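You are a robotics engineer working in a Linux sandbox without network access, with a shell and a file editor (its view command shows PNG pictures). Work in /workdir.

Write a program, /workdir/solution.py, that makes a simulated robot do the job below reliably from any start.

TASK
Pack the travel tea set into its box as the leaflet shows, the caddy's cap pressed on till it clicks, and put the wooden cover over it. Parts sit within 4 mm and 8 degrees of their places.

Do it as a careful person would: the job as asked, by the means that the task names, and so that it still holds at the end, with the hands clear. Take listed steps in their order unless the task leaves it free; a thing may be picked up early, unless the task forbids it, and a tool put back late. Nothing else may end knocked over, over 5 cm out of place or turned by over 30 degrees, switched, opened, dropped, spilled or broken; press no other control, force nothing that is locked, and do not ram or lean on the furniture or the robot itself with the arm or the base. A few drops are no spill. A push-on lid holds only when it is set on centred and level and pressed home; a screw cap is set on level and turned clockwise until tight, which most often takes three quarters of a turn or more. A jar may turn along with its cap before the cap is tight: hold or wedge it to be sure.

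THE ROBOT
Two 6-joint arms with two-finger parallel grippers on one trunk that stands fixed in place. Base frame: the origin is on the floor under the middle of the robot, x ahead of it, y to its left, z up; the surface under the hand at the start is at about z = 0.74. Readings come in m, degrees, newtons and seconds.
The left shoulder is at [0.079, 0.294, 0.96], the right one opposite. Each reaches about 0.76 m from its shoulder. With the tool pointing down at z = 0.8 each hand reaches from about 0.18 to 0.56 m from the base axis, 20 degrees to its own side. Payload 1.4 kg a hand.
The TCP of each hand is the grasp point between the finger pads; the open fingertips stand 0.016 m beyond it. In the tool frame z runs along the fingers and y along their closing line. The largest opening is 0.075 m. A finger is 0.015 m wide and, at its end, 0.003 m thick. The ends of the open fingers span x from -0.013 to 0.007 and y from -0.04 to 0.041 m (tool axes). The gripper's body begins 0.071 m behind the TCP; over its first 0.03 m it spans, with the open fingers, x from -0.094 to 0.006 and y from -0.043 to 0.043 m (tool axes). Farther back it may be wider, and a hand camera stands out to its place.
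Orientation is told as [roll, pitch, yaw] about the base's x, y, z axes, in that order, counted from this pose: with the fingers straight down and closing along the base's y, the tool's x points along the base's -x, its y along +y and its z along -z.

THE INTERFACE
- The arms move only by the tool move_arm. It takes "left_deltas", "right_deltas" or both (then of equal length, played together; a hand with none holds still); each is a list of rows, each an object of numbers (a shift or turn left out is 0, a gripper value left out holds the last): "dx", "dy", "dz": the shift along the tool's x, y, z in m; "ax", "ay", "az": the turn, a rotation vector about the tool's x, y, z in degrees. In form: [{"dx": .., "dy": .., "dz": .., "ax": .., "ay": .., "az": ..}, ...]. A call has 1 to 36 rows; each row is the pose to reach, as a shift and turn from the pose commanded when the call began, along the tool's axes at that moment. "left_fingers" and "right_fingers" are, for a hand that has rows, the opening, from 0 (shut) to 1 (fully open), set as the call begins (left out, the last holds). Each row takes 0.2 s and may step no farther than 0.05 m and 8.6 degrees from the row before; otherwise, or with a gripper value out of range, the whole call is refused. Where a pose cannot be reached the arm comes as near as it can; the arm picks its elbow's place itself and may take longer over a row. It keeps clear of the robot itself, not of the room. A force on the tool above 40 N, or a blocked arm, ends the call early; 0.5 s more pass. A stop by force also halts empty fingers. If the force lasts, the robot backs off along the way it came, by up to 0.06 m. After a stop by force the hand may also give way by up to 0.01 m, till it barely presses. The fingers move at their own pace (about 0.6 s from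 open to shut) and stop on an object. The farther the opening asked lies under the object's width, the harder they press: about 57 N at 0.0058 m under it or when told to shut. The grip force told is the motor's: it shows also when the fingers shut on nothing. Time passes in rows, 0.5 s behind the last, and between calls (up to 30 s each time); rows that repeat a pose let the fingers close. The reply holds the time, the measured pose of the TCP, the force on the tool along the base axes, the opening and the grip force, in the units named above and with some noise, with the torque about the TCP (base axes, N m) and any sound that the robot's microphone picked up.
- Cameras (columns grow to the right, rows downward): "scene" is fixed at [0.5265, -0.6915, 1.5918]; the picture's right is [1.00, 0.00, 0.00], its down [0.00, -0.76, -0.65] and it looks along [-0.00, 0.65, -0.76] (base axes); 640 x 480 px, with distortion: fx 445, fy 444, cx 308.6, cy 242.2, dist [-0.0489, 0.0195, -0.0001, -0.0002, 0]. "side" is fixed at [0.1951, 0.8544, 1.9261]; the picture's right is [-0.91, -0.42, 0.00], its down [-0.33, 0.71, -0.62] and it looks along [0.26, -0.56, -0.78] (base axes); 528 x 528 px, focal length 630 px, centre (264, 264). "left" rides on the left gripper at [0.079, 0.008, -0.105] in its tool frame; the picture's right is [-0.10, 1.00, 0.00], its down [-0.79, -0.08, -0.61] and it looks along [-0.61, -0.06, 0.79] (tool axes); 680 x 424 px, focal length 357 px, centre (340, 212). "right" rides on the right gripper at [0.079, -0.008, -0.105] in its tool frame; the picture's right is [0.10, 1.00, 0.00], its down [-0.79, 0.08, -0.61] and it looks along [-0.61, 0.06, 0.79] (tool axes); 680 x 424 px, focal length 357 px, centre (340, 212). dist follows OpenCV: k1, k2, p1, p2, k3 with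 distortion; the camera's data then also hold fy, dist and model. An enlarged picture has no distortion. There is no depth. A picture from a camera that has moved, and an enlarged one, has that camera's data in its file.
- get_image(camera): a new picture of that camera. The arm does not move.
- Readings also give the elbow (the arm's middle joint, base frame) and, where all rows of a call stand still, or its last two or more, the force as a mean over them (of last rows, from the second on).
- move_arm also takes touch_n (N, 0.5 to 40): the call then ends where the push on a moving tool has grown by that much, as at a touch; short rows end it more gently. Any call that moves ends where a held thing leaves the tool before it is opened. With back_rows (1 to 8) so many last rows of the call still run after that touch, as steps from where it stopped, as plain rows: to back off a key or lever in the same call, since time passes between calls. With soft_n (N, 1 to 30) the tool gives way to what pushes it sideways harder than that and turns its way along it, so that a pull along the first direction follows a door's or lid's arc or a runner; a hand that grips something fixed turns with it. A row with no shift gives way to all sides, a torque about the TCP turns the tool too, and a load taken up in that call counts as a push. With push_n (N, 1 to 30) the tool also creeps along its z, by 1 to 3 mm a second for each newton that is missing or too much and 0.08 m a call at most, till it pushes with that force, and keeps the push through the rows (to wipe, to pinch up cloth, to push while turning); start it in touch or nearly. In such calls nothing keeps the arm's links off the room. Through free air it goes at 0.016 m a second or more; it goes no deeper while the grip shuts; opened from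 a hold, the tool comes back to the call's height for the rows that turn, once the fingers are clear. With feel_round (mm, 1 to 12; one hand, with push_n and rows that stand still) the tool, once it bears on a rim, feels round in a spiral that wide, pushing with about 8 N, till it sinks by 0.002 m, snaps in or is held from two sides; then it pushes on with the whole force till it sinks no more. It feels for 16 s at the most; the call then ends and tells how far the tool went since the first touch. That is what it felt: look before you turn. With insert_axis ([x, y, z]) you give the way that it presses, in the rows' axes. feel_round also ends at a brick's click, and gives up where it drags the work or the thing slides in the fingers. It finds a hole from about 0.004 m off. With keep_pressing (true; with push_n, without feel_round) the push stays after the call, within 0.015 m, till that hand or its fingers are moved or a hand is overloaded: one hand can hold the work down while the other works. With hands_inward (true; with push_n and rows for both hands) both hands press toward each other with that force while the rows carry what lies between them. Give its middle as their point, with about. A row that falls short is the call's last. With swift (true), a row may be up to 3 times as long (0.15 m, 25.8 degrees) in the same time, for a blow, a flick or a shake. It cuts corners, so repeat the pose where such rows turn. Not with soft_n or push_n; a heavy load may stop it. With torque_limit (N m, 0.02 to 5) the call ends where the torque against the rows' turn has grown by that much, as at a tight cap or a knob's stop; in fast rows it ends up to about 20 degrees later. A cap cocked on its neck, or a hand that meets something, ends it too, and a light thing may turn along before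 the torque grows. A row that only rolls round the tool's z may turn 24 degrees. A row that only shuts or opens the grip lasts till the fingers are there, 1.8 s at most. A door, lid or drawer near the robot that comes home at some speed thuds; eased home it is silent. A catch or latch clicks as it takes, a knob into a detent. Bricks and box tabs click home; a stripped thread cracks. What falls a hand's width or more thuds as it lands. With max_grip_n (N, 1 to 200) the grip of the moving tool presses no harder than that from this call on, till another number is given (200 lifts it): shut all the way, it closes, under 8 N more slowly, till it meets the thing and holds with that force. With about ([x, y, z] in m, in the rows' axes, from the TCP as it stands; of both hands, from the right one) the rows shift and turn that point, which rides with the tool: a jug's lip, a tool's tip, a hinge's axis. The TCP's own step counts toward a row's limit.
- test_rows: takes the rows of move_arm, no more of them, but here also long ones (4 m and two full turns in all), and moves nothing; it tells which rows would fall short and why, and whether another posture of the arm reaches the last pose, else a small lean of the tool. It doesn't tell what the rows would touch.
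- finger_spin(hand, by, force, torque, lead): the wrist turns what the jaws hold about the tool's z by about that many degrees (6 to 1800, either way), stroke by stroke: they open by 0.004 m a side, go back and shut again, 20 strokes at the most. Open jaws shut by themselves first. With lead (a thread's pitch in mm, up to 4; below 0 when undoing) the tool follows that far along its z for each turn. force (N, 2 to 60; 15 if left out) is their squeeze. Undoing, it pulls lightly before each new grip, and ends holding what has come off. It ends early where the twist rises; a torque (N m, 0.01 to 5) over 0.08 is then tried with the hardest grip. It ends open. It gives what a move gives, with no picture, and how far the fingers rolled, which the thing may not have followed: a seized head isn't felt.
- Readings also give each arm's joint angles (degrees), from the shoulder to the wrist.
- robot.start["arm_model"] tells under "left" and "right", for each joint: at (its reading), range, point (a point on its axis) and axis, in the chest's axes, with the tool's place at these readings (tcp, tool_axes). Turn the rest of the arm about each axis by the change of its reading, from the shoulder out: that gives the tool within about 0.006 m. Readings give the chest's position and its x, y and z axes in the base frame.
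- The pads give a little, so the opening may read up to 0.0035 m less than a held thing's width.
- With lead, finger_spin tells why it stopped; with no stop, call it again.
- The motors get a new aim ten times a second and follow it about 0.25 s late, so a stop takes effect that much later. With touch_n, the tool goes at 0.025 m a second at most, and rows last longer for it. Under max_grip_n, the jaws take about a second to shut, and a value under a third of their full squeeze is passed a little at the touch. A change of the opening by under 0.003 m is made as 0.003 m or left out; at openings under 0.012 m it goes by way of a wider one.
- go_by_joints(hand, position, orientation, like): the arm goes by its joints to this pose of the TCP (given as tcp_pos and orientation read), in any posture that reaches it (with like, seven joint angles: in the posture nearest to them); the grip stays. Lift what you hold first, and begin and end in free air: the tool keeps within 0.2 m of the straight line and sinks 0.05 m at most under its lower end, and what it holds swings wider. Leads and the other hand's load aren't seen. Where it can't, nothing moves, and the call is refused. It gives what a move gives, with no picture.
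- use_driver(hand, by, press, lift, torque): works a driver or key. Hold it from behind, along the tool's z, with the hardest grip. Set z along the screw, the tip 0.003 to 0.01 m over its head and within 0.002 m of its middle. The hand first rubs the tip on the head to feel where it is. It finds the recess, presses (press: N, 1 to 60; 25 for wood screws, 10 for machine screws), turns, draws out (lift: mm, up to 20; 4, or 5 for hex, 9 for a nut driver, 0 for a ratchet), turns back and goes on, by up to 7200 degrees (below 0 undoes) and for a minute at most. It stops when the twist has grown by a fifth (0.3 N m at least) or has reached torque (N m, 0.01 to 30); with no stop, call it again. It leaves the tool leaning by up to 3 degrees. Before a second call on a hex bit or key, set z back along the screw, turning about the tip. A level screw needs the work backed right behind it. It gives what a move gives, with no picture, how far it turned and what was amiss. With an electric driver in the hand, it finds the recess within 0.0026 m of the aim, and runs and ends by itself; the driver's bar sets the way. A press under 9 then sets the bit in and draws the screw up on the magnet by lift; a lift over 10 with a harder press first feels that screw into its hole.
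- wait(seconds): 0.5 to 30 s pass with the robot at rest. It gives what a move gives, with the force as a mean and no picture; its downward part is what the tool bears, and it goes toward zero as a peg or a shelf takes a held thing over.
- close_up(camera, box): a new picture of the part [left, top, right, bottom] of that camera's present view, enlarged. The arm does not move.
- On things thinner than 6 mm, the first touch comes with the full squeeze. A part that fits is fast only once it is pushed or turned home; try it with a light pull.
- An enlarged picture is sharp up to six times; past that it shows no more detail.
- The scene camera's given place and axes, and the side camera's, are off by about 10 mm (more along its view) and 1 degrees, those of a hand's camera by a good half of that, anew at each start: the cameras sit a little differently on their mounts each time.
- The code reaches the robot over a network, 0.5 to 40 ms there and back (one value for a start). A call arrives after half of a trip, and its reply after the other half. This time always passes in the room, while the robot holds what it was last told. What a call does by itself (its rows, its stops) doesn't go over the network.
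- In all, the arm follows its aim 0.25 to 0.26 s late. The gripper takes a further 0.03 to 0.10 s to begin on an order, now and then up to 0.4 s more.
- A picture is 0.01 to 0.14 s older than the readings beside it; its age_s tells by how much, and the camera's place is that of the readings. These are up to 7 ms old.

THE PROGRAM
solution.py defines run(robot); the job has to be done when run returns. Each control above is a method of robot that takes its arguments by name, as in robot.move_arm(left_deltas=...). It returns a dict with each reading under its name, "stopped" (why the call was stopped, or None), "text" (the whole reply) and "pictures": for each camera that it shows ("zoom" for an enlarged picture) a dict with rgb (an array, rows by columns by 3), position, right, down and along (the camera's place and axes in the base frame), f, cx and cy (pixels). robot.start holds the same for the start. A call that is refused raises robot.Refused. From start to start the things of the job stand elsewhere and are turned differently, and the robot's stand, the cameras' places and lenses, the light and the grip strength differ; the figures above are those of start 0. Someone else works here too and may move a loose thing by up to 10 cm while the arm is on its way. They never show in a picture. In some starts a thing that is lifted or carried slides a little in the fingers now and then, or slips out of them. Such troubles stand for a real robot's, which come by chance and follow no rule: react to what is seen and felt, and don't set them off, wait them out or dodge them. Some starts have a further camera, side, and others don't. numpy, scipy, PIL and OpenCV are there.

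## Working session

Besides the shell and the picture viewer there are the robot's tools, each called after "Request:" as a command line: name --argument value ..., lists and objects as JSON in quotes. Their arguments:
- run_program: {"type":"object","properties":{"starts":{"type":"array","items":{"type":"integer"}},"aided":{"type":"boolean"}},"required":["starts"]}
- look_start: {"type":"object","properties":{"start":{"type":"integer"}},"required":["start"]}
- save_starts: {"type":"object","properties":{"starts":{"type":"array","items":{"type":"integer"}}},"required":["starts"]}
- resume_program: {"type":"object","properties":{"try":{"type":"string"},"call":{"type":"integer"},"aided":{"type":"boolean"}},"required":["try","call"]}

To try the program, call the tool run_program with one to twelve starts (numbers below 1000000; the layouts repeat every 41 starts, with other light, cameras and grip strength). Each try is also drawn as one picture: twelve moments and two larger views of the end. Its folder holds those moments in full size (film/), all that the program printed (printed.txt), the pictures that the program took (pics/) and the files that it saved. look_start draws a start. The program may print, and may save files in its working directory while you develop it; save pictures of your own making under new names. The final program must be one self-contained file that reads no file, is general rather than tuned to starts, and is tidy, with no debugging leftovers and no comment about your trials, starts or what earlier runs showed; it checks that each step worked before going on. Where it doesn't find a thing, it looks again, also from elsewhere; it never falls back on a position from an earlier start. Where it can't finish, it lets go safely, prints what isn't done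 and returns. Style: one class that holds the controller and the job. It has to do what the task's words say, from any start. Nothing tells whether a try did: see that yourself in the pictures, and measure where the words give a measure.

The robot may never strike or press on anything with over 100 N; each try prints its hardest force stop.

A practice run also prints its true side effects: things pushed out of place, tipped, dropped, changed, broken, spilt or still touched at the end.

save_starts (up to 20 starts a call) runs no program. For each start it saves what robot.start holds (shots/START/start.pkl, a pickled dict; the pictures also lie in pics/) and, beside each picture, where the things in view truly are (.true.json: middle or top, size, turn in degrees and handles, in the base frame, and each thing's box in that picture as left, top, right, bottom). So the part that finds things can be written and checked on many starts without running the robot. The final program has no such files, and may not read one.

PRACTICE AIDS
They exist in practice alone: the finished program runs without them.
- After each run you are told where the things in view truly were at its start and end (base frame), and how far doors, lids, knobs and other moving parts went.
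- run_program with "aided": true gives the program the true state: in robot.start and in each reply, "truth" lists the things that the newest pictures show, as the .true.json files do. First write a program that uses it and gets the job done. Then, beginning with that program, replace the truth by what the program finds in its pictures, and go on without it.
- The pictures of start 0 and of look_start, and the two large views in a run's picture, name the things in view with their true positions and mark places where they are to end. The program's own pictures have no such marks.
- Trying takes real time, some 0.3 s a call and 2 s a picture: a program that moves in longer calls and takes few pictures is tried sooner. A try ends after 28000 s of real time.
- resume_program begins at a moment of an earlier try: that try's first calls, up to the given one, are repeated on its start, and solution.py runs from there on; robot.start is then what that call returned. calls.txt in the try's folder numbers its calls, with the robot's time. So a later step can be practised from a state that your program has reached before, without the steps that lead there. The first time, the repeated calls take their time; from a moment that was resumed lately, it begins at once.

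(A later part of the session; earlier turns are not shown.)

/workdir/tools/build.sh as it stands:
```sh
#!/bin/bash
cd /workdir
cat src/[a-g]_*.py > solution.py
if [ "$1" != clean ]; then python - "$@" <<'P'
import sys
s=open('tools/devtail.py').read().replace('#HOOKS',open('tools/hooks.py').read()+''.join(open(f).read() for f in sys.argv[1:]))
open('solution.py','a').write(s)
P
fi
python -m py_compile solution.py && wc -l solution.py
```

Request:
run_program --starts '[40,123,167,210,252,295,338,381,423,465,511,560]'

```text
start 40: the program ran to its end; ended at 554 s after 295 calls; force stops 0; side effects: none; picture: runs/034_start40/film.png
truly, at the start (base frame, m): tea set box middle [0.46, 0.04, 0.756], turned -90.0 degrees; green brewing bowl middle [0.52, -0.349, 0.769], turned 4.0 degrees; green bowl lid middle [0.503, 0.35, 0.758], turned 2.0 degrees; brown sharing jug middle [0.496, 0.441, 0.775], turned -88.0 degrees; green china cup middle [0.503, 0.258, 0.76], turned 2.0 degrees; green china cup middle [0.406, 0.436, 0.76], turned 2.0 degrees; green china cup middle [0.407, 0.346, 0.76], turned 2.0 degrees; green china cup middle [0.413, 0.256, 0.76], turned 2.0 degrees; red tea caddy middle [0.5, -0.168, 0.774], turned 4.0 degrees; bamboo cup tongs middle [0.422, -0.266, 0.752], turned -82.0 degrees; wooden box cover middle [0.659, 0.048, 0.801], turned -91.0 degrees; gold caddy cap middle [0.508, -0.254, 0.752], turned 4.0 degrees; cream tea tray middle [0.467, 0.348, 0.747], turned -88.0 degrees; cream tea tray middle [0.477, -0.262, 0.747], turned -86.0 degrees
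truly, at the end (base frame, m): tea set box middle [0.471, 0.146, 0.756], turned -95.0 degrees; green brewing bowl middle [0.517, 0.219, 0.777], turned 50.0 degrees; green bowl lid middle [0.518, 0.219, 0.81], turned -29.0 degrees; brown sharing jug middle [0.509, 0.141, 0.783], turned -94.0 degrees; green china cup middle [0.437, 0.23, 0.778], turned -34.0 degrees; green china cup middle [0.437, 0.23, 0.798], turned -58.0 degrees; green china cup middle [0.438, 0.23, 0.788], turned -34.0 degrees; green china cup middle [0.436, 0.23, 0.768], turned -22.0 degrees; red tea caddy middle [0.503, 0.059, 0.782], turned 3.0 degrees; bamboo cup tongs middle [0.423, 0.117, 0.774], turned -95.0 degrees; wooden box cover middle [0.472, 0.146, 0.814], turned -95.0 degrees; gold caddy cap middle [0.503, 0.059, 0.811], turned 26.0 degrees; cream tea tray middle [0.483, 0.42, 0.747], turned -95.0 degrees; striped towel middle [0.484, -0.531, 0.755], its own corners [[0.614, -0.496, 0.741], [0.363, -0.429, 0.741], [0.366, -0.636, 0.741], [0.618, -0.623, 0.744]], 34% lying open; cream tea tray middle [0.477, -0.262, 0.747], turned -86.0 degrees; green t-shirt middle [0.527, 0.68, 0.744], its own corners (two of the hem, then the upper outer ends) [[0.687, 0.722, 0.75], [0.682, 0.627, 0.746], [0.578, 0.581, 0.754], [0.587, 0.77, 0.728]], the middle of its top edge [0.709, 0.672, 0.743], 26% lying open
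Trying again, as the right arm fell short.

start 123: the program ran to its end; ended at 526 s after 283 calls; force stops 0; side effects: none; picture: runs/034_start123/film.png
truly, at the start (base frame, m): tea set box middle [0.509, -0.011, 0.756], turned -88.0 degrees; green brewing bowl middle [0.556, -0.405, 0.769], turned 0.0 degrees; green bowl lid middle [0.552, 0.3, 0.758], turned 7.0 degrees; brown sharing jug middle [0.537, 0.391, 0.775], turned -83.0 degrees; green china cup middle [0.559, 0.209, 0.76], turned 7.0 degrees; green china cup middle [0.448, 0.379, 0.76], turned 7.0 degrees; green china cup middle [0.457, 0.289, 0.76], turned 7.0 degrees; green china cup middle [0.469, 0.2, 0.76], turned 7.0 degrees; red tea caddy middle [0.55, -0.223, 0.774], turned 0.0 degrees; bamboo cup tongs middle [0.465, -0.315, 0.752], turned -86.0 degrees; wooden box cover middle [0.757, -0.048, 0.801], turned -93.0 degrees; gold caddy cap middle [0.552, -0.31, 0.752], turned 0.0 degrees; cream tea tray middle [0.516, 0.296, 0.747], turned -83.0 degrees; cream tea tray middle [0.52, -0.315, 0.747], turned -90.0 degrees
truly, at the end (base frame, m): tea set box middle [0.509, -0.011, 0.756], turned -88.0 degrees; green brewing bowl middle [0.546, 0.069, 0.777], turned 51.0 degrees; green bowl lid middle [0.547, 0.068, 0.81], turned -12.0 degrees; brown sharing jug middle [0.547, -0.011, 0.783], turned -88.0 degrees; green china cup middle [0.463, 0.068, 0.778], turned -16.0 degrees; green china cup middle [0.463, 0.068, 0.798], turned -32.0 degrees; green china cup middle [0.463, 0.068, 0.788], turned -18.0 degrees; green china cup middle [0.463, 0.068, 0.768], turned -8.0 degrees; red tea caddy middle [0.553, -0.092, 0.782], turned 19.0 degrees; bamboo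 cup tongs middle [0.464, -0.05, 0.774], turned -88.0 degrees; wooden box cover middle [0.51, -0.01, 0.813], turned -88.0 degrees; gold caddy cap middle [0.553, -0.092, 0.811], turned 24.0 degrees; cream tea tray middle [0.516, 0.296, 0.747], turned -83.0 degrees; cream tea tray middle [0.52, -0.315, 0.747], turned -90.0 degrees; striped towel middle [0.534, -0.581, 0.755], its own corners [[0.664, -0.546, 0.741], [0.413, -0.479, 0.741], [0.416, -0.686, 0.741], [0.668, -0.673, 0.744]], 34% lying open; green t-shirt middle [0.573, 0.618, 0.746], its own corners (two of the hem, then the upper outer ends) [[0.731, 0.667, 0.749], [0.73, 0.574, 0.75], [0.628, 0.52, 0.75], [0.628, 0.717, 0.737]], the middle of its top edge [0.756, 0.621, 0.742], 27% lying open

start 167: the program ran to its end; ended at 536 s after 295 calls; force stops 0; side effects: none; picture: runs/034_start167/film.png
truly, at the start (base frame, m): tea set box middle [0.46, 0.04, 0.756], turned -90.0 degrees; green brewing bowl middle [0.511, -0.344, 0.769], turned 0.0 degrees; green bowl lid middle [0.507, 0.334, 0.758], turned 2.0 degrees; brown sharing jug middle [0.5, 0.426, 0.775], turned -88.0 degrees; green china cup middle [0.506, 0.242, 0.76], turned 2.0 degrees; green china cup middle [0.41, 0.421, 0.76], turned 2.0 degrees; green china cup middle [0.411, 0.331, 0.76], turned 2.0 degrees; green china cup middle [0.415, 0.241, 0.76], turned 2.0 degrees; red tea caddy middle [0.505, -0.162, 0.774], turned 0.0 degrees; bamboo cup tongs middle [0.42, -0.254, 0.752], turned -86.0 degrees; wooden box cover middle [0.67, 0.04, 0.801], turned -90.0 degrees; gold caddy cap middle [0.507, -0.249, 0.752], turned 0.0 degrees; cream tea tray middle [0.471, 0.333, 0.747], turned -88.0 degrees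; striped towel middle [0.484, -0.531, 0.755], its own corners [[0.614, -0.496, 0.741], [0.363, -0.429, 0.741], [0.366, -0.636, 0.741], [0.618, -0.623, 0.744]], 34% lying open; cream tea tray middle [0.475, -0.254, 0.747], turned -90.0 degrees
truly, at the end (base frame, m): tea set box middle [0.46, 0.04, 0.756], turned -90.0 degrees; green brewing bowl middle [0.499, 0.117, 0.777], turned 51.0 degrees; green bowl lid middle [0.498, 0.117, 0.81], turned -26.0 degrees; brown sharing jug middle [0.498, 0.039, 0.783], turned -90.0 degrees; green china cup middle [0.415, 0.122, 0.778], turned -16.0 degrees; green china cup middle [0.417, 0.122, 0.798], turned -45.0 degrees; green china cup middle [0.416, 0.122, 0.788], turned -37.0 degrees; green china cup middle [0.415, 0.123, 0.768], turned -9.0 degrees; red tea caddy middle [0.5, -0.044, 0.782], turned 14.0 degrees; bamboo cup tongs middle [0.414, 0.002, 0.774], turned -90.0 degrees; wooden box cover middle [0.459, 0.04, 0.813], turned -90.0 degrees; gold caddy cap middle [0.5, -0.044, 0.811], turned 30.0 degrees; cream tea tray middle [0.471, 0.333, 0.747], turned -88.0 degrees; striped towel middle [0.484, -0.531, 0.755], its own corners [[0.614, -0.496, 0.741], [0.363, -0.429, 0.741], [0.366, -0.636, 0.741], [0.618, -0.623, 0.744]], 34% lying open; cream tea tray middle [0.475, -0.254, 0.747], turned -90.0 degrees; green t-shirt middle [0.523, 0.668, 0.746], its own corners (two of the hem, then the upper outer ends) [[0.681, 0.717, 0.749], [0.68, 0.624, 0.749], [0.578, 0.57, 0.75], [0.578, 0.767, 0.737]], the middle of its top edge [0.706, 0.671, 0.742], 27% lying open

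start 210: the program ran to its end; ended at 541 s after 291 calls; force stops 0; side effects: none; picture: runs/034_start210/film.png
truly, at the start (base frame, m): tea set box middle [0.46, -0.06, 0.756], turned -90.0 degrees; green brewing bowl middle [0.509, -0.442, 0.769], turned 0.0 degrees; green bowl lid middle [0.506, 0.245, 0.758], turned 0.0 degrees; brown sharing jug middle [0.502, 0.337, 0.775], turned -90.0 degrees; green china cup middle [0.502, 0.153, 0.76], turned 0.0 degrees; green china cup middle [0.412, 0.335, 0.76], turned 0.0 degrees; green china cup middle [0.41, 0.245, 0.76], turned 0.0 degrees; green china cup middle [0.412, 0.155, 0.76], turned 0.0 degrees; red tea caddy middle [0.503, -0.26, 0.774], turned 0.0 degrees; bamboo cup tongs middle [0.418, -0.352, 0.752], turned -86.0 degrees; wooden box cover middle [0.703, -0.083, 0.801], turned -83.0 degrees; gold caddy cap middle [0.505, -0.347, 0.752], turned 0.0 degrees; cream tea tray middle [0.473, -0.352, 0.747], turned -90.0 degrees; green t-shirt middle [0.523, 0.568, 0.746], its own corners (two of the hem, then the upper outer ends) [[0.681, 0.617, 0.749], [0.68, 0.524, 0.75], [0.578, 0.47, 0.75], [0.578, 0.667, 0.737]], the middle of its top edge [0.706, 0.571, 0.742], 27% lying open; cream tea tray middle [0.47, 0.245, 0.747], turned -90.0 degrees
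truly, at the end (base frame, m): tea set box middle [0.46, -0.06, 0.756], turned -90.0 degrees; green brewing bowl middle [0.499, 0.017, 0.777], turned 58.0 degrees; green bowl lid middle [0.501, 0.017, 0.81], turned -36.0 degrees; brown sharing jug middle [0.498, -0.06, 0.783], turned -90.0 degrees; green china cup middle [0.418, 0.021, 0.768], turned -24.0 degrees; green china cup middle [0.418, 0.021, 0.798], turned -48.0 degrees; green china cup middle [0.418, 0.022, 0.788], turned -24.0 degrees; green china cup middle [0.418, 0.021, 0.778], turned -13.0 degrees; red tea caddy middle [0.5, -0.142, 0.782], turned 22.0 degrees; bamboo cup tongs middle [0.413, -0.097, 0.774], turned -89.0 degrees; wooden box cover middle [0.462, -0.058, 0.813], turned -90.0 degrees; gold caddy cap middle [0.5, -0.142, 0.811], turned 22.0 degrees; cream tea tray middle [0.473, -0.352, 0.747], turned -90.0 degrees; striped towel middle [0.484, -0.631, 0.755], its own corners [[0.614, -0.596, 0.741], [0.363, -0.529, 0.741], [0.366, -0.736, 0.741], [0.618, -0.723, 0.744]], 34% lying open; green t-shirt middle [0.523, 0.568, 0.746], its own corners (two of the hem, then the upper outer ends) [[0.681, 0.617, 0.749], [0.68, 0.524, 0.75], [0.578, 0.47, 0.75], [0.578, 0.667, 0.737]], the middle of its top edge [0.706, 0.571, 0.742], 27% lying open; cream tea tray middle [0.47, 0.245, 0.747], turned -90.0 degrees

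start 252: the program ran to its end; ended at 539 s after 290 calls; force stops 0; side effects: none; picture: runs/034_start252/film.png
truly, at the start (base frame, m): tea set box middle [0.46, -0.01, 0.756], turned -90.0 degrees; green brewing bowl middle [0.51, -0.396, 0.769], turned 3.0 degrees; green bowl lid middle [0.506, 0.295, 0.758], turned 0.0 degrees; brown sharing jug middle [0.502, 0.387, 0.775], turned -90.0 degrees; green china cup middle [0.502, 0.203, 0.76], turned 0.0 degrees; green china cup middle [0.412, 0.385, 0.76], turned 0.0 degrees; green china cup middle [0.41, 0.295, 0.76], turned 0.0 degrees; green china cup middle [0.412, 0.205, 0.76], turned 0.0 degrees; red tea caddy middle [0.495, -0.214, 0.774], turned 3.0 degrees; bamboo cup tongs middle [0.415, -0.31, 0.752], turned -83.0 degrees; wooden box cover middle [0.673, 0.002, 0.801], turned -91.0 degrees; gold caddy cap middle [0.502, -0.301, 0.752], turned 3.0 degrees; cream tea tray middle [0.47, 0.295, 0.747], turned -90.0 degrees; cream tea tray middle [0.47, -0.307, 0.747], turned -87.0 degrees
truly, at the end (base frame, m): tea set box middle [0.46, -0.01, 0.756], turned -90.0 degrees; green brewing bowl middle [0.498, 0.067, 0.777], turned 59.0 degrees; green bowl lid middle [0.499, 0.067, 0.81], turned -26.0 degrees; brown sharing jug middle [0.499, -0.01, 0.783], turned -88.0 degrees; green china cup middle [0.418, 0.071, 0.768], turned -19.0 degrees; green china cup middle [0.417, 0.071, 0.798], turned -42.0 degrees; green china cup middle [0.417, 0.071, 0.788], turned -30.0 degrees; green china cup middle [0.418, 0.071, 0.778], turned -20.0 degrees; red tea caddy middle [0.498, -0.093, 0.782], turned 10.0 degrees; bamboo cup tongs middle [0.414, -0.045, 0.774], turned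 -90.0 degrees; wooden box cover middle [0.461, -0.011, 0.813], turned -90.0 degrees; gold caddy cap middle [0.498, -0.093, 0.811], turned 31.0 degrees; striped towel middle [0.484, -0.581, 0.755], its own corners [[0.614, -0.546, 0.741], [0.363, -0.479, 0.741], [0.366, -0.686, 0.741], [0.618, -0.673, 0.744]], 34% lying open; cream tea tray middle [0.47, -0.307, 0.747], turned -87.0 degrees; cream tea tray middle [0.47, 0.295, 0.747], turned -90.0 degrees; green t-shirt middle [0.523, 0.618, 0.746], its own corners (two of the hem, then the upper outer ends) [[0.681, 0.667, 0.749], [0.68, 0.574, 0.747], [0.578, 0.52, 0.75], [0.578, 0.717, 0.737]], the middle of its top edge [0.706, 0.621, 0.742], 27% lying open

start 295: the program ran to its end; ended at 536 s after 287 calls; force stops 0; side effects: none; picture: runs/034_start295/film.png
truly, at the start (base frame, m): tea set box middle [0.46, -0.11, 0.756], turned -90.0 degrees; green brewing bowl middle [0.503, -0.499, 0.769], turned -2.0 degrees; green bowl lid middle [0.506, 0.189, 0.758], turned -1.0 degrees; brown sharing jug middle [0.505, 0.282, 0.775], turned -91.0 degrees; green china cup middle [0.5, 0.098, 0.76], turned -1.0 degrees; green china cup middle [0.415, 0.282, 0.76], turned -1.0 degrees; green china cup middle [0.41, 0.192, 0.76], turned -1.0 degrees; green china cup middle [0.41, 0.102, 0.76], turned -1.0 degrees; red tea caddy middle [0.503, -0.317, 0.774], turned -2.0 degrees; bamboo cup tongs middle [0.415, -0.406, 0.752], turned -88.0 degrees; wooden box cover middle [0.701, -0.122, 0.801], turned -89.0 degrees; gold caddy cap middle [0.502, -0.404, 0.752], turned -2.0 degrees; cream tea tray middle [0.47, 0.19, 0.747], turned -91.0 degrees; cream tea tray middle [0.47, -0.408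, 0.747], turned -92.0 degrees
truly, at the end (base frame, m): tea set box middle [0.46, -0.11, 0.756], turned -90.0 degrees; green brewing bowl middle [0.501, -0.032, 0.777], turned 52.0 degrees; green bowl lid middle [0.501, -0.033, 0.81], turned -21.0 degrees; brown sharing jug middle [0.5, -0.111, 0.783], turned -89.0 degrees; green china cup middle [0.418, -0.029, 0.768], turned -13.0 degrees; green china cup middle [0.418, -0.029, 0.798], turned -44.0 degrees; green china cup middle [0.418, -0.029, 0.788], turned -29.0 degrees; green china cup middle [0.418, -0.029, 0.778], turned -18.0 degrees; red tea caddy middle [0.499, -0.193, 0.782], turned 17.0 degrees; bamboo cup tongs middle [0.415, -0.146, 0.774], turned -90.0 degrees; wooden box cover middle [0.459, -0.11, 0.813], turned -90.0 degrees; gold caddy cap middle [0.499, -0.193, 0.811], turned 31.0 degrees; cream tea tray middle [0.47, -0.408, 0.747], turned -92.0 degrees; green t-shirt middle [0.523, 0.518, 0.746], its own corners (two of the hem, then the upper outer ends) [[0.681, 0.567, 0.749], [0.68, 0.474, 0.747], [0.578, 0.42, 0.75], [0.578, 0.617, 0.737]], the middle of its top edge [0.706, 0.521, 0.742], 27% lying open; striped towel middle [0.484, -0.681, 0.755], its own corners [[0.614, -0.646, 0.741], [0.363, -0.579, 0.741], [0.366, -0.786, 0.741], [0.618, -0.773, 0.744]], 34% lying open; cream tea tray middle [0.47, 0.19, 0.747], turned -91.0 degrees

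start 338: the program ran to its end; ended at 552 s after 297 calls; force stops 0; side effects: none; picture: runs/034_start338/film.png
truly, at the start (base frame, m): tea set box middle [0.464, -0.104, 0.756], turned -87.0 degrees; green brewing bowl middle [0.505, -0.5, 0.769], turned 0.0 degrees; green bowl lid middle [0.51, 0.197, 0.758], turned 0.0 degrees; brown sharing jug middle [0.506, 0.289, 0.775], turned -90.0 degrees; green china cup middle [0.505, 0.105, 0.76], turned 0.0 degrees; green china cup middle [0.416, 0.287, 0.76], turned 0.0 degrees; green china cup middle [0.414, 0.197, 0.76], turned 0.0 degrees; green china cup middle [0.415, 0.107, 0.76], turned 0.0 degrees; red tea caddy middle [0.498, -0.318, 0.774], turned 0.0 degrees; bamboo cup tongs middle [0.413, -0.41, 0.752], turned -86.0 degrees; wooden box cover middle [0.703, -0.107, 0.801], turned -88.0 degrees; gold caddy cap middle [0.5, -0.405, 0.752], turned 0.0 degrees; cream tea tray middle [0.474, 0.197, 0.747], turned -90.0 degrees; cream tea tray middle [0.468, -0.41, 0.747], turned -90.0 degrees
truly, at the end (base frame, m): tea set box middle [0.464, -0.104, 0.756], turned -87.0 degrees; green brewing bowl middle [0.501, -0.023, 0.777], turned 58.0 degrees; green bowl lid middle [0.501, -0.024, 0.81], turned -25.0 degrees; brown sharing jug middle [0.503, -0.103, 0.783], turned -87.0 degrees; green china cup middle [0.417, -0.025, 0.768], turned -12.0 degrees; green china cup middle [0.416, -0.025, 0.798], turned -39.0 degrees; green china cup middle [0.417, -0.025, 0.788], turned -34.0 degrees; green china cup middle [0.417, -0.025, 0.778], turned -18.0 degrees; red tea caddy middle [0.509, -0.185, 0.782], turned 25.0 degrees; bamboo cup tongs middle [0.42, -0.141, 0.774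], turned -87.0 degrees; wooden box cover middle [0.466, -0.104, 0.813], turned -87.0 degrees; gold caddy cap middle [0.509, -0.185, 0.811], turned 32.0 degrees; cream tea tray middle [0.468, -0.41, 0.747], turned -90.0 degrees; green t-shirt middle [0.523, 0.518, 0.746], its own corners (two of the hem, then the upper outer ends) [[0.681, 0.567, 0.749], [0.68, 0.474, 0.749], [0.578, 0.42, 0.75], [0.578, 0.617, 0.737]], the middle of its top edge [0.706, 0.521, 0.742], 27% lying open; striped towel middle [0.484, -0.681, 0.755], its own corners [[0.614, -0.646, 0.741], [0.363, -0.579, 0.741], [0.366, -0.786, 0.741], [0.618, -0.773, 0.744]], 34% lying open; cream tea tray middle [0.474, 0.197, 0.747], turned -90.0 degrees
Trying again, as the cup isn't where it was.

start 381: the program ran to its end; ended at 524 s after 286 calls; force stops 0; side effects: none; picture: runs/034_start381/film.png
truly, at the start (base frame, m): tea set box middle [0.514, -0.01, 0.756], turned -90.0 degrees; green brewing bowl middle [0.556, -0.405, 0.769], turned 0.0 degrees; green bowl lid middle [0.556, 0.295, 0.758], turned 0.0 degrees; brown sharing jug middle [0.552, 0.387, 0.775], turned -90.0 degrees; green china cup middle [0.552, 0.203, 0.76], turned 0.0 degrees; green china cup middle [0.462, 0.385, 0.76], turned 0.0 degrees; green china cup middle [0.46, 0.295, 0.76], turned 0.0 degrees; green china cup middle [0.462, 0.205, 0.76], turned 0.0 degrees; red tea caddy middle [0.55, -0.223, 0.774], turned 0.0 degrees; bamboo cup tongs middle [0.465, -0.315, 0.752], turned -86.0 degrees; wooden box cover middle [0.723, -0.023, 0.801], turned -89.0 degrees; gold caddy cap middle [0.552, -0.31, 0.752], turned 0.0 degrees; cream tea tray middle [0.52, 0.295, 0.747], turned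 -90.0 degrees; cream tea tray middle [0.52, -0.315, 0.747], turned -90.0 degrees
truly, at the end (base frame, m): tea set box middle [0.514, -0.01, 0.756], turned -90.0 degrees; green brewing bowl middle [0.554, 0.067, 0.777], turned 56.0 degrees; green bowl lid middle [0.553, 0.067, 0.81], turned -16.0 degrees; brown sharing jug middle [0.553, -0.01, 0.783], turned -90.0 degrees; green china cup middle [0.469, 0.073, 0.768], turned -15.0 degrees; green china cup middle [0.471, 0.073, 0.798], turned -42.0 degrees; green china cup middle [0.47, 0.073, 0.788], turned -28.0 degrees; green china cup middle [0.47, 0.073, 0.778], turned -17.0 degrees; red tea caddy middle [0.555, -0.093, 0.782], turned 1.0 degrees; bamboo cup tongs middle [0.468, -0.045, 0.774], turned -90.0 degrees; wooden box cover middle [0.514, -0.01, 0.813], turned -91.0 degrees; gold caddy cap middle [0.555, -0.093, 0.811], turned 28.0 degrees; cream tea tray middle [0.52, -0.315, 0.747], turned -90.0 degrees; cream tea tray middle [0.52, 0.295, 0.747], turned -90.0 degrees; striped towel middle [0.534, -0.581, 0.755], its own corners [[0.664, -0.546, 0.741], [0.413, -0.479, 0.741], [0.416, -0.686, 0.741], [0.668, -0.673, 0.744]], 34% lying open; green t-shirt middle [0.573, 0.618, 0.746], its own corners (two of the hem, then the upper outer ends) [[0.731, 0.667, 0.749], [0.73, 0.574, 0.75], [0.628, 0.52, 0.75], [0.628, 0.717, 0.737]], the middle of its top edge [0.756, 0.621, 0.742], 27% lying open

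start 423: the program ran to its end; ended at 534 s after 285 calls; force stops 0; side effects: none; picture: runs/034_start423/film.png
truly, at the start (base frame, m): tea set box middle [0.471, -0.06, 0.756], turned -90.0 degrees; green brewing bowl middle [0.509, -0.441, 0.769], turned 1.0 degrees; green bowl lid middle [0.502, 0.259, 0.758], turned 4.0 degrees; brown sharing jug middle [0.492, 0.351, 0.775], turned -86.0 degrees; green china cup middle [0.504, 0.167, 0.76], turned 4.0 degrees; green china cup middle [0.402, 0.343, 0.76], turned 4.0 degrees; green china cup middle [0.406, 0.253, 0.76], turned 4.0 degrees; green china cup middle [0.414, 0.163, 0.76], turned 4.0 degrees; red tea caddy middle [0.5, -0.259, 0.774], turned 1.0 degrees; bamboo cup tongs middle [0.417, -0.352, 0.752], turned -85.0 degrees; wooden box cover middle [0.69, -0.055, 0.801], turned -86.0 degrees; gold caddy cap middle [0.503, -0.346, 0.752], turned 1.0 degrees; cream tea tray middle [0.466, 0.257, 0.747], turned -86.0 degrees; cream tea tray middle [0.471, -0.352, 0.747], turned -89.0 degrees
truly, at the end (base frame, m): tea set box middle [0.471, -0.06, 0.756], turned -90.0 degrees; green brewing bowl middle [0.51, 0.017, 0.777], turned 50.0 degrees; green bowl lid middle [0.51, 0.017, 0.81], turned -19.0 degrees; brown sharing jug middle [0.51, -0.06, 0.783], turned -90.0 degrees; green china cup middle [0.43, 0.021, 0.768], turned -19.0 degrees; green china cup middle [0.43, 0.021, 0.798], turned -45.0 degrees; green china cup middle [0.43, 0.021, 0.788], turned -25.0 degrees; green china cup middle [0.43, 0.021, 0.778], turned -20.0 degrees; red tea caddy middle [0.51, -0.144, 0.782], turned 11.0 degrees; bamboo cup tongs middle [0.427, -0.094, 0.774], turned -90.0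 degrees; wooden box cover middle [0.47, -0.061, 0.813], turned -90.0 degrees; gold caddy cap middle [0.51, -0.144, 0.811], turned 29.0 degrees; cream tea tray middle [0.472, -0.352, 0.747], turned -89.0 degrees; cream tea tray middle [0.466, 0.257, 0.747], turned -86.0 degrees; green t-shirt middle [0.523, 0.568, 0.746], its own corners (two of the hem, then the upper outer ends) [[0.681, 0.617, 0.749], [0.68, 0.524, 0.747], [0.578, 0.47, 0.75], [0.578, 0.667, 0.737]], the middle of its top edge [0.706, 0.571, 0.742], 27% lying open; striped towel middle [0.484, -0.631, 0.755], its own corners [[0.614, -0.596, 0.741], [0.363, -0.529, 0.741], [0.366, -0.736, 0.741], [0.618, -0.723, 0.744]], 34% lying open

start 465: the program ran to its end; ended at 549 s after 293 calls; force stops 0; side effects: none; picture: runs/034_start465/film.png
truly, at the start (base frame, m): tea set box middle [0.461, -0.013, 0.756], turned -89.0 degrees; green brewing bowl middle [0.506, -0.405, 0.769], turned 0.0 degrees; green bowl lid middle [0.506, 0.295, 0.758], turned 0.0 degrees; brown sharing jug middle [0.502, 0.387, 0.775], turned -90.0 degrees; green china cup middle [0.502, 0.203, 0.76], turned 0.0 degrees; green china cup middle [0.412, 0.385, 0.76], turned 0.0 degrees; green china cup middle [0.41, 0.295, 0.76], turned 0.0 degrees; green china cup middle [0.412, 0.205, 0.76], turned 0.0 degrees; red tea caddy middle [0.5, -0.223, 0.774], turned 0.0 degrees; bamboo cup tongs middle [0.415, -0.315, 0.752], turned -86.0 degrees; wooden box cover middle [0.705, -0.019, 0.801], turned -90.0 degrees; gold caddy cap middle [0.502, -0.31, 0.752], turned 0.0 degrees; cream tea tray middle [0.47, 0.295, 0.747], turned -90.0 degrees; cream tea tray middle [0.47, -0.315, 0.747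], turned -90.0 degrees; striped towel middle [0.484, -0.581, 0.755], its own corners [[0.614, -0.546, 0.741], [0.363, -0.479, 0.741], [0.366, -0.686, 0.741], [0.618, -0.673, 0.744]], 34% lying open
truly, at the end (base frame, m): tea set box middle [0.461, -0.013, 0.756], turned -89.0 degrees; green brewing bowl middle [0.499, 0.065, 0.777], turned 53.0 degrees; green bowl lid middle [0.499, 0.066, 0.81], turned -22.0 degrees; brown sharing jug middle [0.502, -0.013, 0.783], turned -88.0 degrees; green china cup middle [0.417, 0.069, 0.768], turned -25.0 degrees; green china cup middle [0.417, 0.069, 0.798], turned -49.0 degrees; green china cup middle [0.417, 0.069, 0.788], turned -28.0 degrees; green china cup middle [0.416, 0.069, 0.778], turned -25.0 degrees; red tea caddy middle [0.504, -0.096, 0.782], turned 16.0 degrees; bamboo cup tongs middle [0.416, -0.05, 0.774], turned -89.0 degrees; wooden box cover middle [0.461, -0.013, 0.813], turned -89.0 degrees; gold caddy cap middle [0.504, -0.096, 0.811], turned 30.0 degrees; cream tea tray middle [0.47, -0.315, 0.747], turned -90.0 degrees; striped towel middle [0.484, -0.581, 0.755], its own corners [[0.614, -0.546, 0.741], [0.363, -0.479, 0.741], [0.366, -0.686, 0.741], [0.618, -0.673, 0.744]], 34% lying open; cream tea tray middle [0.47, 0.295, 0.747], turned -90.0 degrees; green t-shirt middle [0.523, 0.618, 0.746], its own corners (two of the hem, then the upper outer ends) [[0.681, 0.667, 0.749], [0.68, 0.574, 0.75], [0.578, 0.52, 0.75], [0.578, 0.717, 0.737]], the middle of its top edge [0.706, 0.621, 0.742], 27% lying open

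start 511: the program ran to its end; ended at 569 s after 299 calls; force stops 0; side effects: none; picture: runs/034_start511/film.png
truly, at the start (base frame, m): tea set box middle [0.46, -0.11, 0.756], turned -90.0 degrees; green brewing bowl middle [0.507, -0.491, 0.769], turned 0.0 degrees; green bowl lid middle [0.506, 0.195, 0.758], turned 0.0 degrees; brown sharing jug middle [0.502, 0.287, 0.775], turned -90.0 degrees; green china cup middle [0.502, 0.103, 0.76], turned 0.0 degrees; green china cup middle [0.412, 0.285, 0.76], turned 0.0 degrees; green china cup middle [0.41, 0.195, 0.76], turned 0.0 degrees; green china cup middle [0.412, 0.105, 0.76], turned 0.0 degrees; red tea caddy middle [0.502, -0.309, 0.774], turned 0.0 degrees; bamboo cup tongs middle [0.417, -0.401, 0.752], turned -86.0 degrees; wooden box cover middle [0.666, -0.105, 0.801], turned -91.0 degrees; gold caddy cap middle [0.504, -0.396, 0.752], turned 0.0 degrees; cream tea tray middle [0.47, 0.195, 0.747], turned -90.0 degrees; cream tea tray middle [0.472, -0.401, 0.747], turned -90.0 degrees
truly, at the end (base frame, m): tea set box middle [0.46, -0.11, 0.756], turned -90.0 degrees; green brewing bowl middle [0.498, -0.034, 0.777], turned 59.0 degrees; green bowl lid middle [0.499, -0.033, 0.81], turned -28.0 degrees; brown sharing jug middle [0.498, -0.111, 0.783], turned -90.0 degrees; green china cup middle [0.415, -0.026, 0.768], turned -12.0 degrees; green china cup middle [0.415, -0.026, 0.798], turned -37.0 degrees; green china cup middle [0.415, -0.026, 0.788], turned -24.0 degrees; green china cup middle [0.415, -0.026, 0.778], turned -13.0 degrees; red tea caddy middle [0.5, -0.193, 0.782], turned 15.0 degrees; bamboo cup tongs middle [0.413, -0.146, 0.774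], turned -90.0 degrees; wooden box cover middle [0.458, -0.11, 0.813], turned -90.0 degrees; gold caddy cap middle [0.5, -0.193, 0.811], turned 33.0 degrees; cream tea tray middle [0.472, -0.401, 0.747], turned -90.0 degrees; green t-shirt middle [0.523, 0.518, 0.746], its own corners (two of the hem, then the upper outer ends) [[0.681, 0.567, 0.749], [0.68, 0.474, 0.747], [0.578, 0.42, 0.75], [0.578, 0.617, 0.737]], the middle of its top edge [0.706, 0.521, 0.742], 27% lying open; striped towel middle [0.484, -0.681, 0.755], its own corners [[0.614, -0.646, 0.741], [0.363, -0.579, 0.741], [0.366, -0.786, 0.741], [0.618, -0.773, 0.744]], 34% lying open; cream tea tray middle [0.47, 0.195, 0.747], turned -90.0 degrees
Trying again, as the cover isn't where it was.

start 560: the program ran to its end; ended at 550 s after 294 calls; force stops 0; side effects: none; picture: runs/034_start560/film.png
truly, at the start (base frame, m): tea set box middle [0.517, 0.003, 0.756], turned -89.0 degrees; green brewing bowl middle [0.556, -0.405, 0.769], turned 0.0 degrees; green bowl lid middle [0.56, 0.314, 0.758], turned 7.0 degrees; brown sharing jug middle [0.544, 0.405, 0.775], turned -83.0 degrees; green china cup middle [0.568, 0.223, 0.76], turned 7.0 degrees; green china cup middle [0.455, 0.392, 0.76], turned 7.0 degrees; green china cup middle [0.465, 0.302, 0.76], turned 7.0 degrees; green china cup middle [0.478, 0.213, 0.76], turned 7.0 degrees; red tea caddy middle [0.55, -0.223, 0.774], turned 0.0 degrees; bamboo cup tongs middle [0.465, -0.315, 0.752], turned -86.0 degrees; wooden box cover middle [0.745, -0.009, 0.801], turned -83.0 degrees; gold caddy cap middle [0.552, -0.31, 0.752], turned 0.0 degrees; cream tea tray middle [0.524, 0.31, 0.747], turned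 -83.0 degrees; cream tea tray middle [0.52, -0.315, 0.747], turned -90.0 degrees
truly, at the end (base frame, m): tea set box middle [0.517, 0.003, 0.756], turned -89.0 degrees; green brewing bowl middle [0.555, 0.081, 0.777], turned 48.0 degrees; green bowl lid middle [0.556, 0.081, 0.81], turned -19.0 degrees; brown sharing jug middle [0.558, 0.002, 0.783], turned -89.0 degrees; green china cup middle [0.473, 0.084, 0.778], turned -9.0 degrees; green china cup middle [0.473, 0.084, 0.798], turned -51.0 degrees; green china cup middle [0.474, 0.084, 0.788], turned -19.0 degrees; green china cup middle [0.473, 0.084, 0.768], turned -9.0 degrees; red tea caddy middle [0.56, -0.079, 0.782], turned 7.0 degrees; bamboo cup tongs middle [0.473, -0.034, 0.774], turned -88.0 degrees; wooden box cover middle [0.518, 0.003, 0.813], turned -89.0 degrees; gold caddy cap middle [0.56, -0.079, 0.811], turned 20.0 degrees; cream tea tray middle [0.524, 0.31, 0.747], turned -83.0 degrees; striped towel middle [0.534, -0.581, 0.755], its own corners [[0.664, -0.546, 0.741], [0.413, -0.479, 0.741], [0.416, -0.686, 0.741], [0.668, -0.673, 0.744]], 34% lying open; cream tea tray middle [0.522, -0.315, 0.747], turned -90.0 degrees; green t-shirt middle [0.573, 0.618, 0.746], its own corners (two of the hem, then the upper outer ends) [[0.731, 0.667, 0.749], [0.73, 0.574, 0.749], [0.628, 0.52, 0.75], [0.628, 0.717, 0.737]], the middle of its top edge [0.756, 0.621, 0.742], 27% lying open
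```

View /workdir/runs/034_start40/film.png

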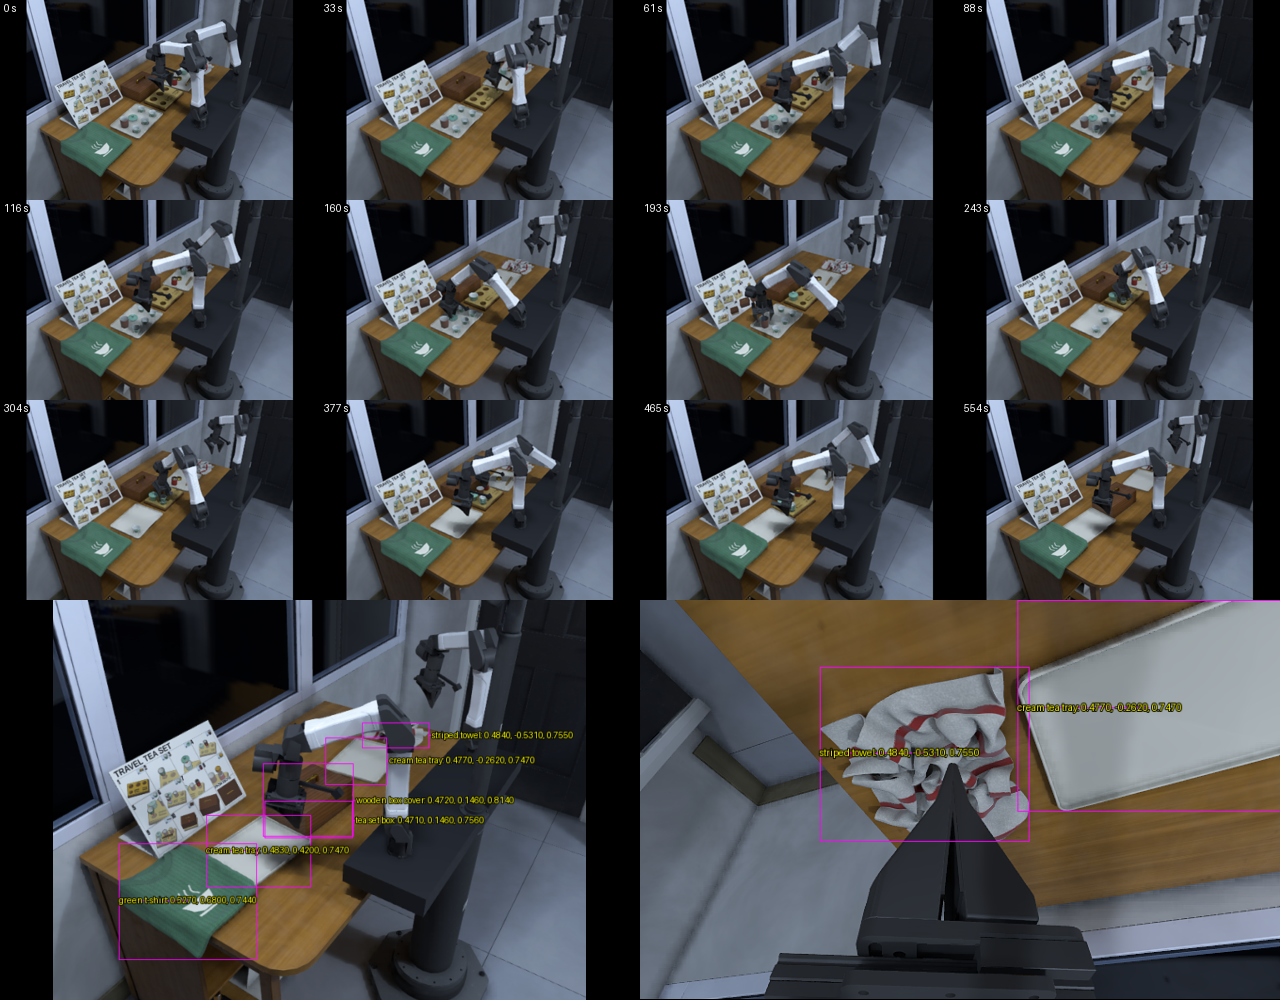

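```bash
cd /workdir/runs/034_start40; cat printed.txt; tail -42 calls.txt | tr '\n' ';'; echo; ls pics | grep png | tail -22 | tr '\n' ' '
```

```text
Trying again, as the right arm fell short.
254 468.0 s move_arm;255 468.9 s move_arm;256 470.8 s move_arm;257 470.8 s get_image;258 476.1 s move_arm;259 476.1 s get_image;260 479.4 s move_arm;261 479.5 s get_image;262 482.1 s move_arm;263 483.2 s move_arm;264 483.2 s get_image;265 485.1 s move_arm;266 487.2 s move_arm;267 487.2 s get_image;268 492.5 s move_arm;269 492.5 s get_image;270 492.5 s get_image;271 497.6 s move_arm;272 497.6 s get_image;273 502.6 s move_arm;274 502.6 s close_up;275 508.1 s move_arm;276 508.1 s get_image;277 510.7 s move_arm;278 510.7 s get_image;279 513.6 s move_arm;280 514.6 s move_arm;281 516.3 s move_arm;282 518.2 s move_arm;283 518.2 s get_image;284 523.6 s move_arm;285 523.6 s close_up;286 528.9 s move_arm;287 528.9 s close_up;288 536.6 s move_arm;289 536.7 s close_up;290 540.3 s move_arm;291 541.2 s move_arm;292 543.4 s move_arm;293 543.4 s close_up;294 549.0 s move_arm;295 554.2 s move_arm;
271_right.png 273_right.png 277_right.png 287_right.png 289_right.png 292_right.png 296_right.png 298_right.png 300_right.png 303_right.png 306_right.png 309_right.png 310_right.png 312_right.png 314_zoom.png 316_left.png 318_left.png 323_left.png 326_zoom.png 328_zoom.png 330_zoom.png 334_zoom.png 
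```

```bash
cd /workdir/runs/034_start40; ls pics | grep png | tr '\n' ' '; echo; cat calls.txt | awk '{printf "%s:%s:%s ", $1,$2,substr($4,1,3)}' | cut -c1-4200; ls film
```

```text
000_left.png 000_right.png 000_scene.png 000_side.png 005_left.png 008_left.png 010_left.png 013_left.png 015_left.png 018_left.png 021_left.png 025_right.png 028_right.png 030_right.png 033_right.png 035_right.png 038_right.png 041_right.png 045_left.png 049_right.png 050_zoom.png 052_zoom.png 053_zoom.png 054_zoom.png 058_left.png 059_zoom.png 060_zoom.png 061_zoom.png 062_zoom.png 063_zoom.png 064_zoom.png 068_right.png 071_right.png 075_right.png 078_right.png 080_right.png 082_right.png 086_right.png 089_right.png 093_left.png 095_left.png 100_left.png 102_left.png 105_left.png 107_left.png 110_left.png 113_left.png 114_zoom.png 116_left.png 118_left.png 123_left.png 126_left.png 128_left.png 131_left.png 136_left.png 137_zoom.png 138_left.png 140_left.png 142_left.png 147_left.png 149_left.png 151_left.png 154_left.png 157_left.png 160_left.png 163_left.png 165_left.png 169_left.png 171_left.png 174_left.png 177_left.png 180_left.png 182_left.png 185_left.png 189_left.png 191_left.png 193_left.png 197_left.png 200_left.png 202_left.png 204_left.png 209_left.png 211_left.png 213_left.png 215_left.png 219_left.png 222_left.png 225_right.png 228_right.png 232_right.png 234_right.png 236_right.png 238_right.png 242_right.png 245_right.png 247_right.png 249_right.png 254_right.png 256_right.png 258_right.png 260_right.png 263_right.png 269_right.png 271_right.png 273_right.png 277_right.png 287_right.png 289_right.png 292_right.png 296_right.png 298_right.png 300_right.png 303_right.png 306_right.png 309_right.png 310_right.png 312_right.png 314_zoom.png 316_left.png 318_left.png 323_left.png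 326_zoom.png 328_zoom.png 330_zoom.png 334_zoom.png 
1:4.1:mov 2:9.4:mov 3:14.4:mov 4:14.4:get 5:20.3:mov 6:20.3:get 7:23.4:mov 8:23.5:get 9:26.8:mov 10:26.8:get 11:30.2:mov 12:30.2:get 13:32.8:mov 14:32.8:get 15:37.9:mov 16:37.9:get 17:43.7:mov 18:48.4:mov 19:48.4:get 20:54.2:mov 21:54.2:get 22:57.3:mov 23:57.3:get 24:60.8:mov 25:60.8:get 26:64.2:mov 27:64.2:get 28:66.7:mov 29:66.7:get 30:71.9:mov 31:71.9:get 32:77.3:mov 33:81.9:mov 34:81.9:get 35:88.3:mov 36:91.7:mov 37:91.7:get 38:97.5:clo 39:97.7:clo 40:97.8:clo 41:98.0:clo 42:101.5:mov 43:104.5:mov 44:104.5:get 45:105.9:clo 46:106.1:clo 47:106.2:clo 48:106.3:clo 49:106.5:clo 50:106.6:clo 51:110.1:mov 52:113.9:mov 53:113.9:get 54:116.1:mov 55:116.1:get 56:118.8:mov 57:120.2:mov 58:122.2:mov 59:122.2:get 60:129.6:mov 61:129.6:get 62:132.5:mov 63:132.5:get 64:136.2:mov 65:136.3:get 66:138.5:mov 67:140.0:mov 68:140.0:get 69:141.5:mov 70:143.6:mov 71:143.6:get 72:151.4:mov 73:154.9:mov 74:154.9:get 75:157.8:mov 76:157.8:get 77:160.3:mov 78:161.2:mov 79:163.1:mov 80:163.1:get 81:167.7:mov 82:167.7:get 83:171.0:mov 84:171.0:get 85:173.3:mov 86:173.3:get 87:174.8:mov 88:176.9:mov 89:177.0:get 90:181.7:mov 91:181.7:get 92:181.7:clo 93:187.0:mov 94:187.0:get 95:189.8:mov 96:189.8:get 97:192.6:mov 98:194.0:mov 99:195.9:mov 100:195.9:get 101:203.5:mov 102:203.5:get 103:207.1:mov 104:207.1:get 105:209.7:mov 106:211.4:mov 107:211.4:get 108:212.8:mov 109:214.9:mov 110:217.5:mov 111:217.5:get 112:217.5:clo 113:218.4:get 114:223.1:mov 115:223.1:get 116:226.0:mov 117:226.0:get 118:228.5:mov 119:229.9:mov 120:231.9:mov 121:231.9:get 122:235.6:mov 123:235.6:get 124:238.9:mov 125:238.9:get 126:242.7:mov 127:242.7:get 128:245.0:mov 129:246.7:mov 130:246.7:get 131:248.2:mov 132:250.3:mov 133:250.3:get 134:255.9:mov 135:255.9:get 136:258.6:mov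 137:258.6:get 138:261.2:mov 139:262.6:mov 140:264.5:mov 141:264.5:get 142:268.3:mov 143:268.3:get 144:271.8:mov 145:271.8:get 146:274.1:mov 147:275.8:mov 148:275.8:get 149:277.5:mov 150:279.6:mov 151:279.6:get 152:284.8:mov 153:284.8:get 154:287.6:mov 155:287.6:get 156:290.1:mov 157:291.5:mov 158:293.4:mov 159:293.4:get 160:298.1:mov 161:298.1:get 162:301.7:mov 163:301.7:get 164:304.3:mov 165:306.1:mov 166:306.1:get 167:308.1:mov 168:310.3:mov 169:310.3:get 170:315.8:mov 171:315.8:get 172:318.4:mov 173:318.4:get 174:320.8:mov 175:322.2:mov 176:324.1:mov 177:324.1:get 178:329.2:mov 179:329.2:get 180:333.0:mov 181:333.0:get 182:336.6:mov 183:336.6:get 184:339.1:mov 185:340.8:mov 186:340.8:get 187:342.5:mov 188:344.6:mov 189:344.6:get 190:350.5:mov 191:354.9:mov 192:354.9:get 193:357.3:mov 194:357.3:get 195:360.4:mov 196:361.9:mov 197:363.8:mov 198:363.8:get 199:367.5:mov 200:367.5:get 201:370.8:mov 202:370.9:get 203:374.6:mov 204:374.6:get 205:376.9:mov 206:378.6:mov 207:378.6:get 208:380.1:mov 209:382.2:mov 210:382.2:get 211:388.5:mov 212:388.5:get 213:391.4:mov 214:391.4:get 215:393.9:mov 216:395.3:mov 217:397.2:mov 218:397.2:get 219:401.8:mov 220:401.8:get 221:405.3:mov 222:405.3:get 223:408.8:mov 224:408.9:get 225:411.2:mov 226:412.8:mov 227:412.8:get 228:414.5:mov 229:415.4:mov 230:416.8:mov 231:418.9:mov 232:418.9:get 233:425.7:mov 234:425.7:get 235:428.6:mov 236:428.6:get 237:431.1:mov 238:432.0:mov 239:433.9:mov 240:433.9:get 241:438.5:mov 242:439.2:go_ 243:441.4:mov 244:445.1:mov 245:447.3:mov 246:448.2:mov 247:450.3:mov 248:454.5:mov 249:454.5:get 250:462.3:mov 251:462.3:get 252:465.1:mov 253:465.1:get 254:468.0:mov 255:468.9:mov 256:470.8:mov 257:470.8:get 258:476.1:mov 259:476.1:get 260:479.4:mov 261:479.5:get 262:482.1:mov 263:483.2:mov 264:483.2:get 265:485.1:mov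 266:487.2:mov 267:487.2:get 268:492.5:mov 269:492.5:get 270:492.5:get 271:497.6:mov 272:497.6:get 273:502.6:mov 274:502.6:clo 275:508.1:mov 276:508.1:get 277:510.7:mov 278:510.7:get 279:513.6:mov 280:514.6:mov 281:516.3:mov 282:518.2:mov 283:518.2:get 284:523.6:mov 285:523.6:clo 286:528.9:mov 287:528.9:clo 288:536.6:mov 289:536.7:clo 290:540.3:mov 291:541.2:mov 292:543.4:mov 293:543.4:clo 294:549.0:mov 295:554.2:mov 
00_0s.png
01_33s.png
02_61s.png
03_88s.png
04_116s.png
05_160s.png
06_193s.png
07_243s.png
08_304s.png
09_377s.png
10_465s.png
11_554s.png
```

```bash
cd /workdir/runs/034_start40; python - <<'E'
import cv2,numpy as np
ims=[cv2.resize(cv2.imread(f'pics/{n}_right.png'),(544,339)) for n in (269,271,277,287,289,296)]
for im,n in zip(ims,(269,271,277,287,289,296)): cv2.putText(im,str(n),(5,20),0,0.7,(0,255,255),2)
cv2.imwrite('/workdir/view/m.png',np.vstack([np.hstack(ims[:2]),np.hstack(ims[2:4]),np.hstack(ims[4:])]))
E
```

```text
(no output)
```

View /workdir/view/m.png

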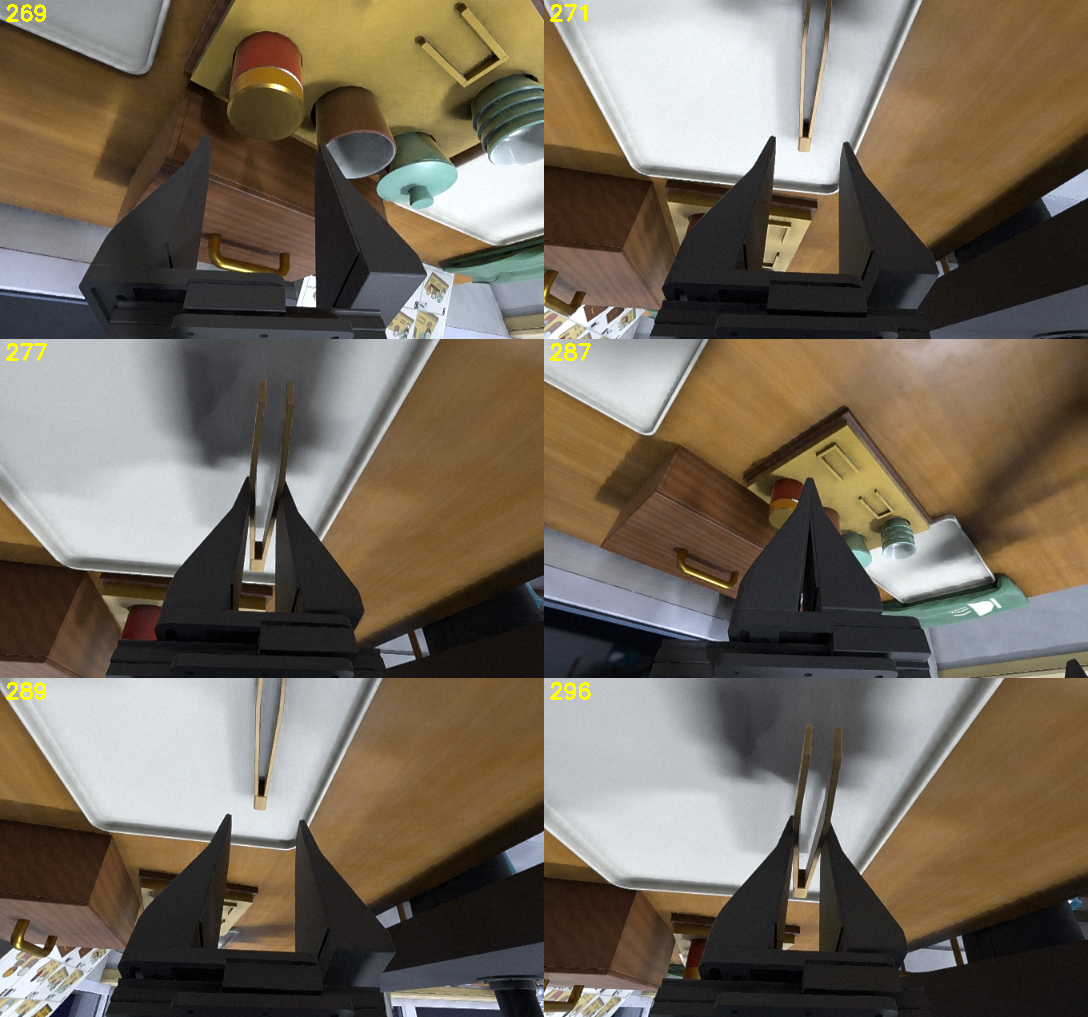

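```bash
cd /workdir; tools/build.sh; cat tools/t25.py
```

```text
1794 solution.py
from dv import *
np.set_printoptions(precision=1,suppress=True,linewidth=220)
R=Run(sys.argv[1]); a,b=map(int,sys.argv[2:4])
for e in R.log:
    if a<=e['n']<=b:
        if e['what']=='drive': print(e['n'],'drive',e['hand'][0],len(e['path']),e['path'][-1]/DEG,'err',(e['after']-e['path'][-1])/DEG,'sag',e['sag']/DEG,'miss',e['miss']/MM)
        if e['what']=='view':
            best={}
            for f in R.fits(e['n']):
                if f['match']['quality']*f['match']['count']>=best.get(f['kind'],(0,0))[0]*best.get(f['kind'],(0,0))[1]: best[f['kind']]=(f['match']['quality'],f['match']['count'],f['match']['frame'][:3,3]/MM)
            print(e['n'],'view',e['hand'][0],' '.join(f'{k} q{v[0]:.2f} n{v[1]} {v[2]}' for k,v in best.items()))
```

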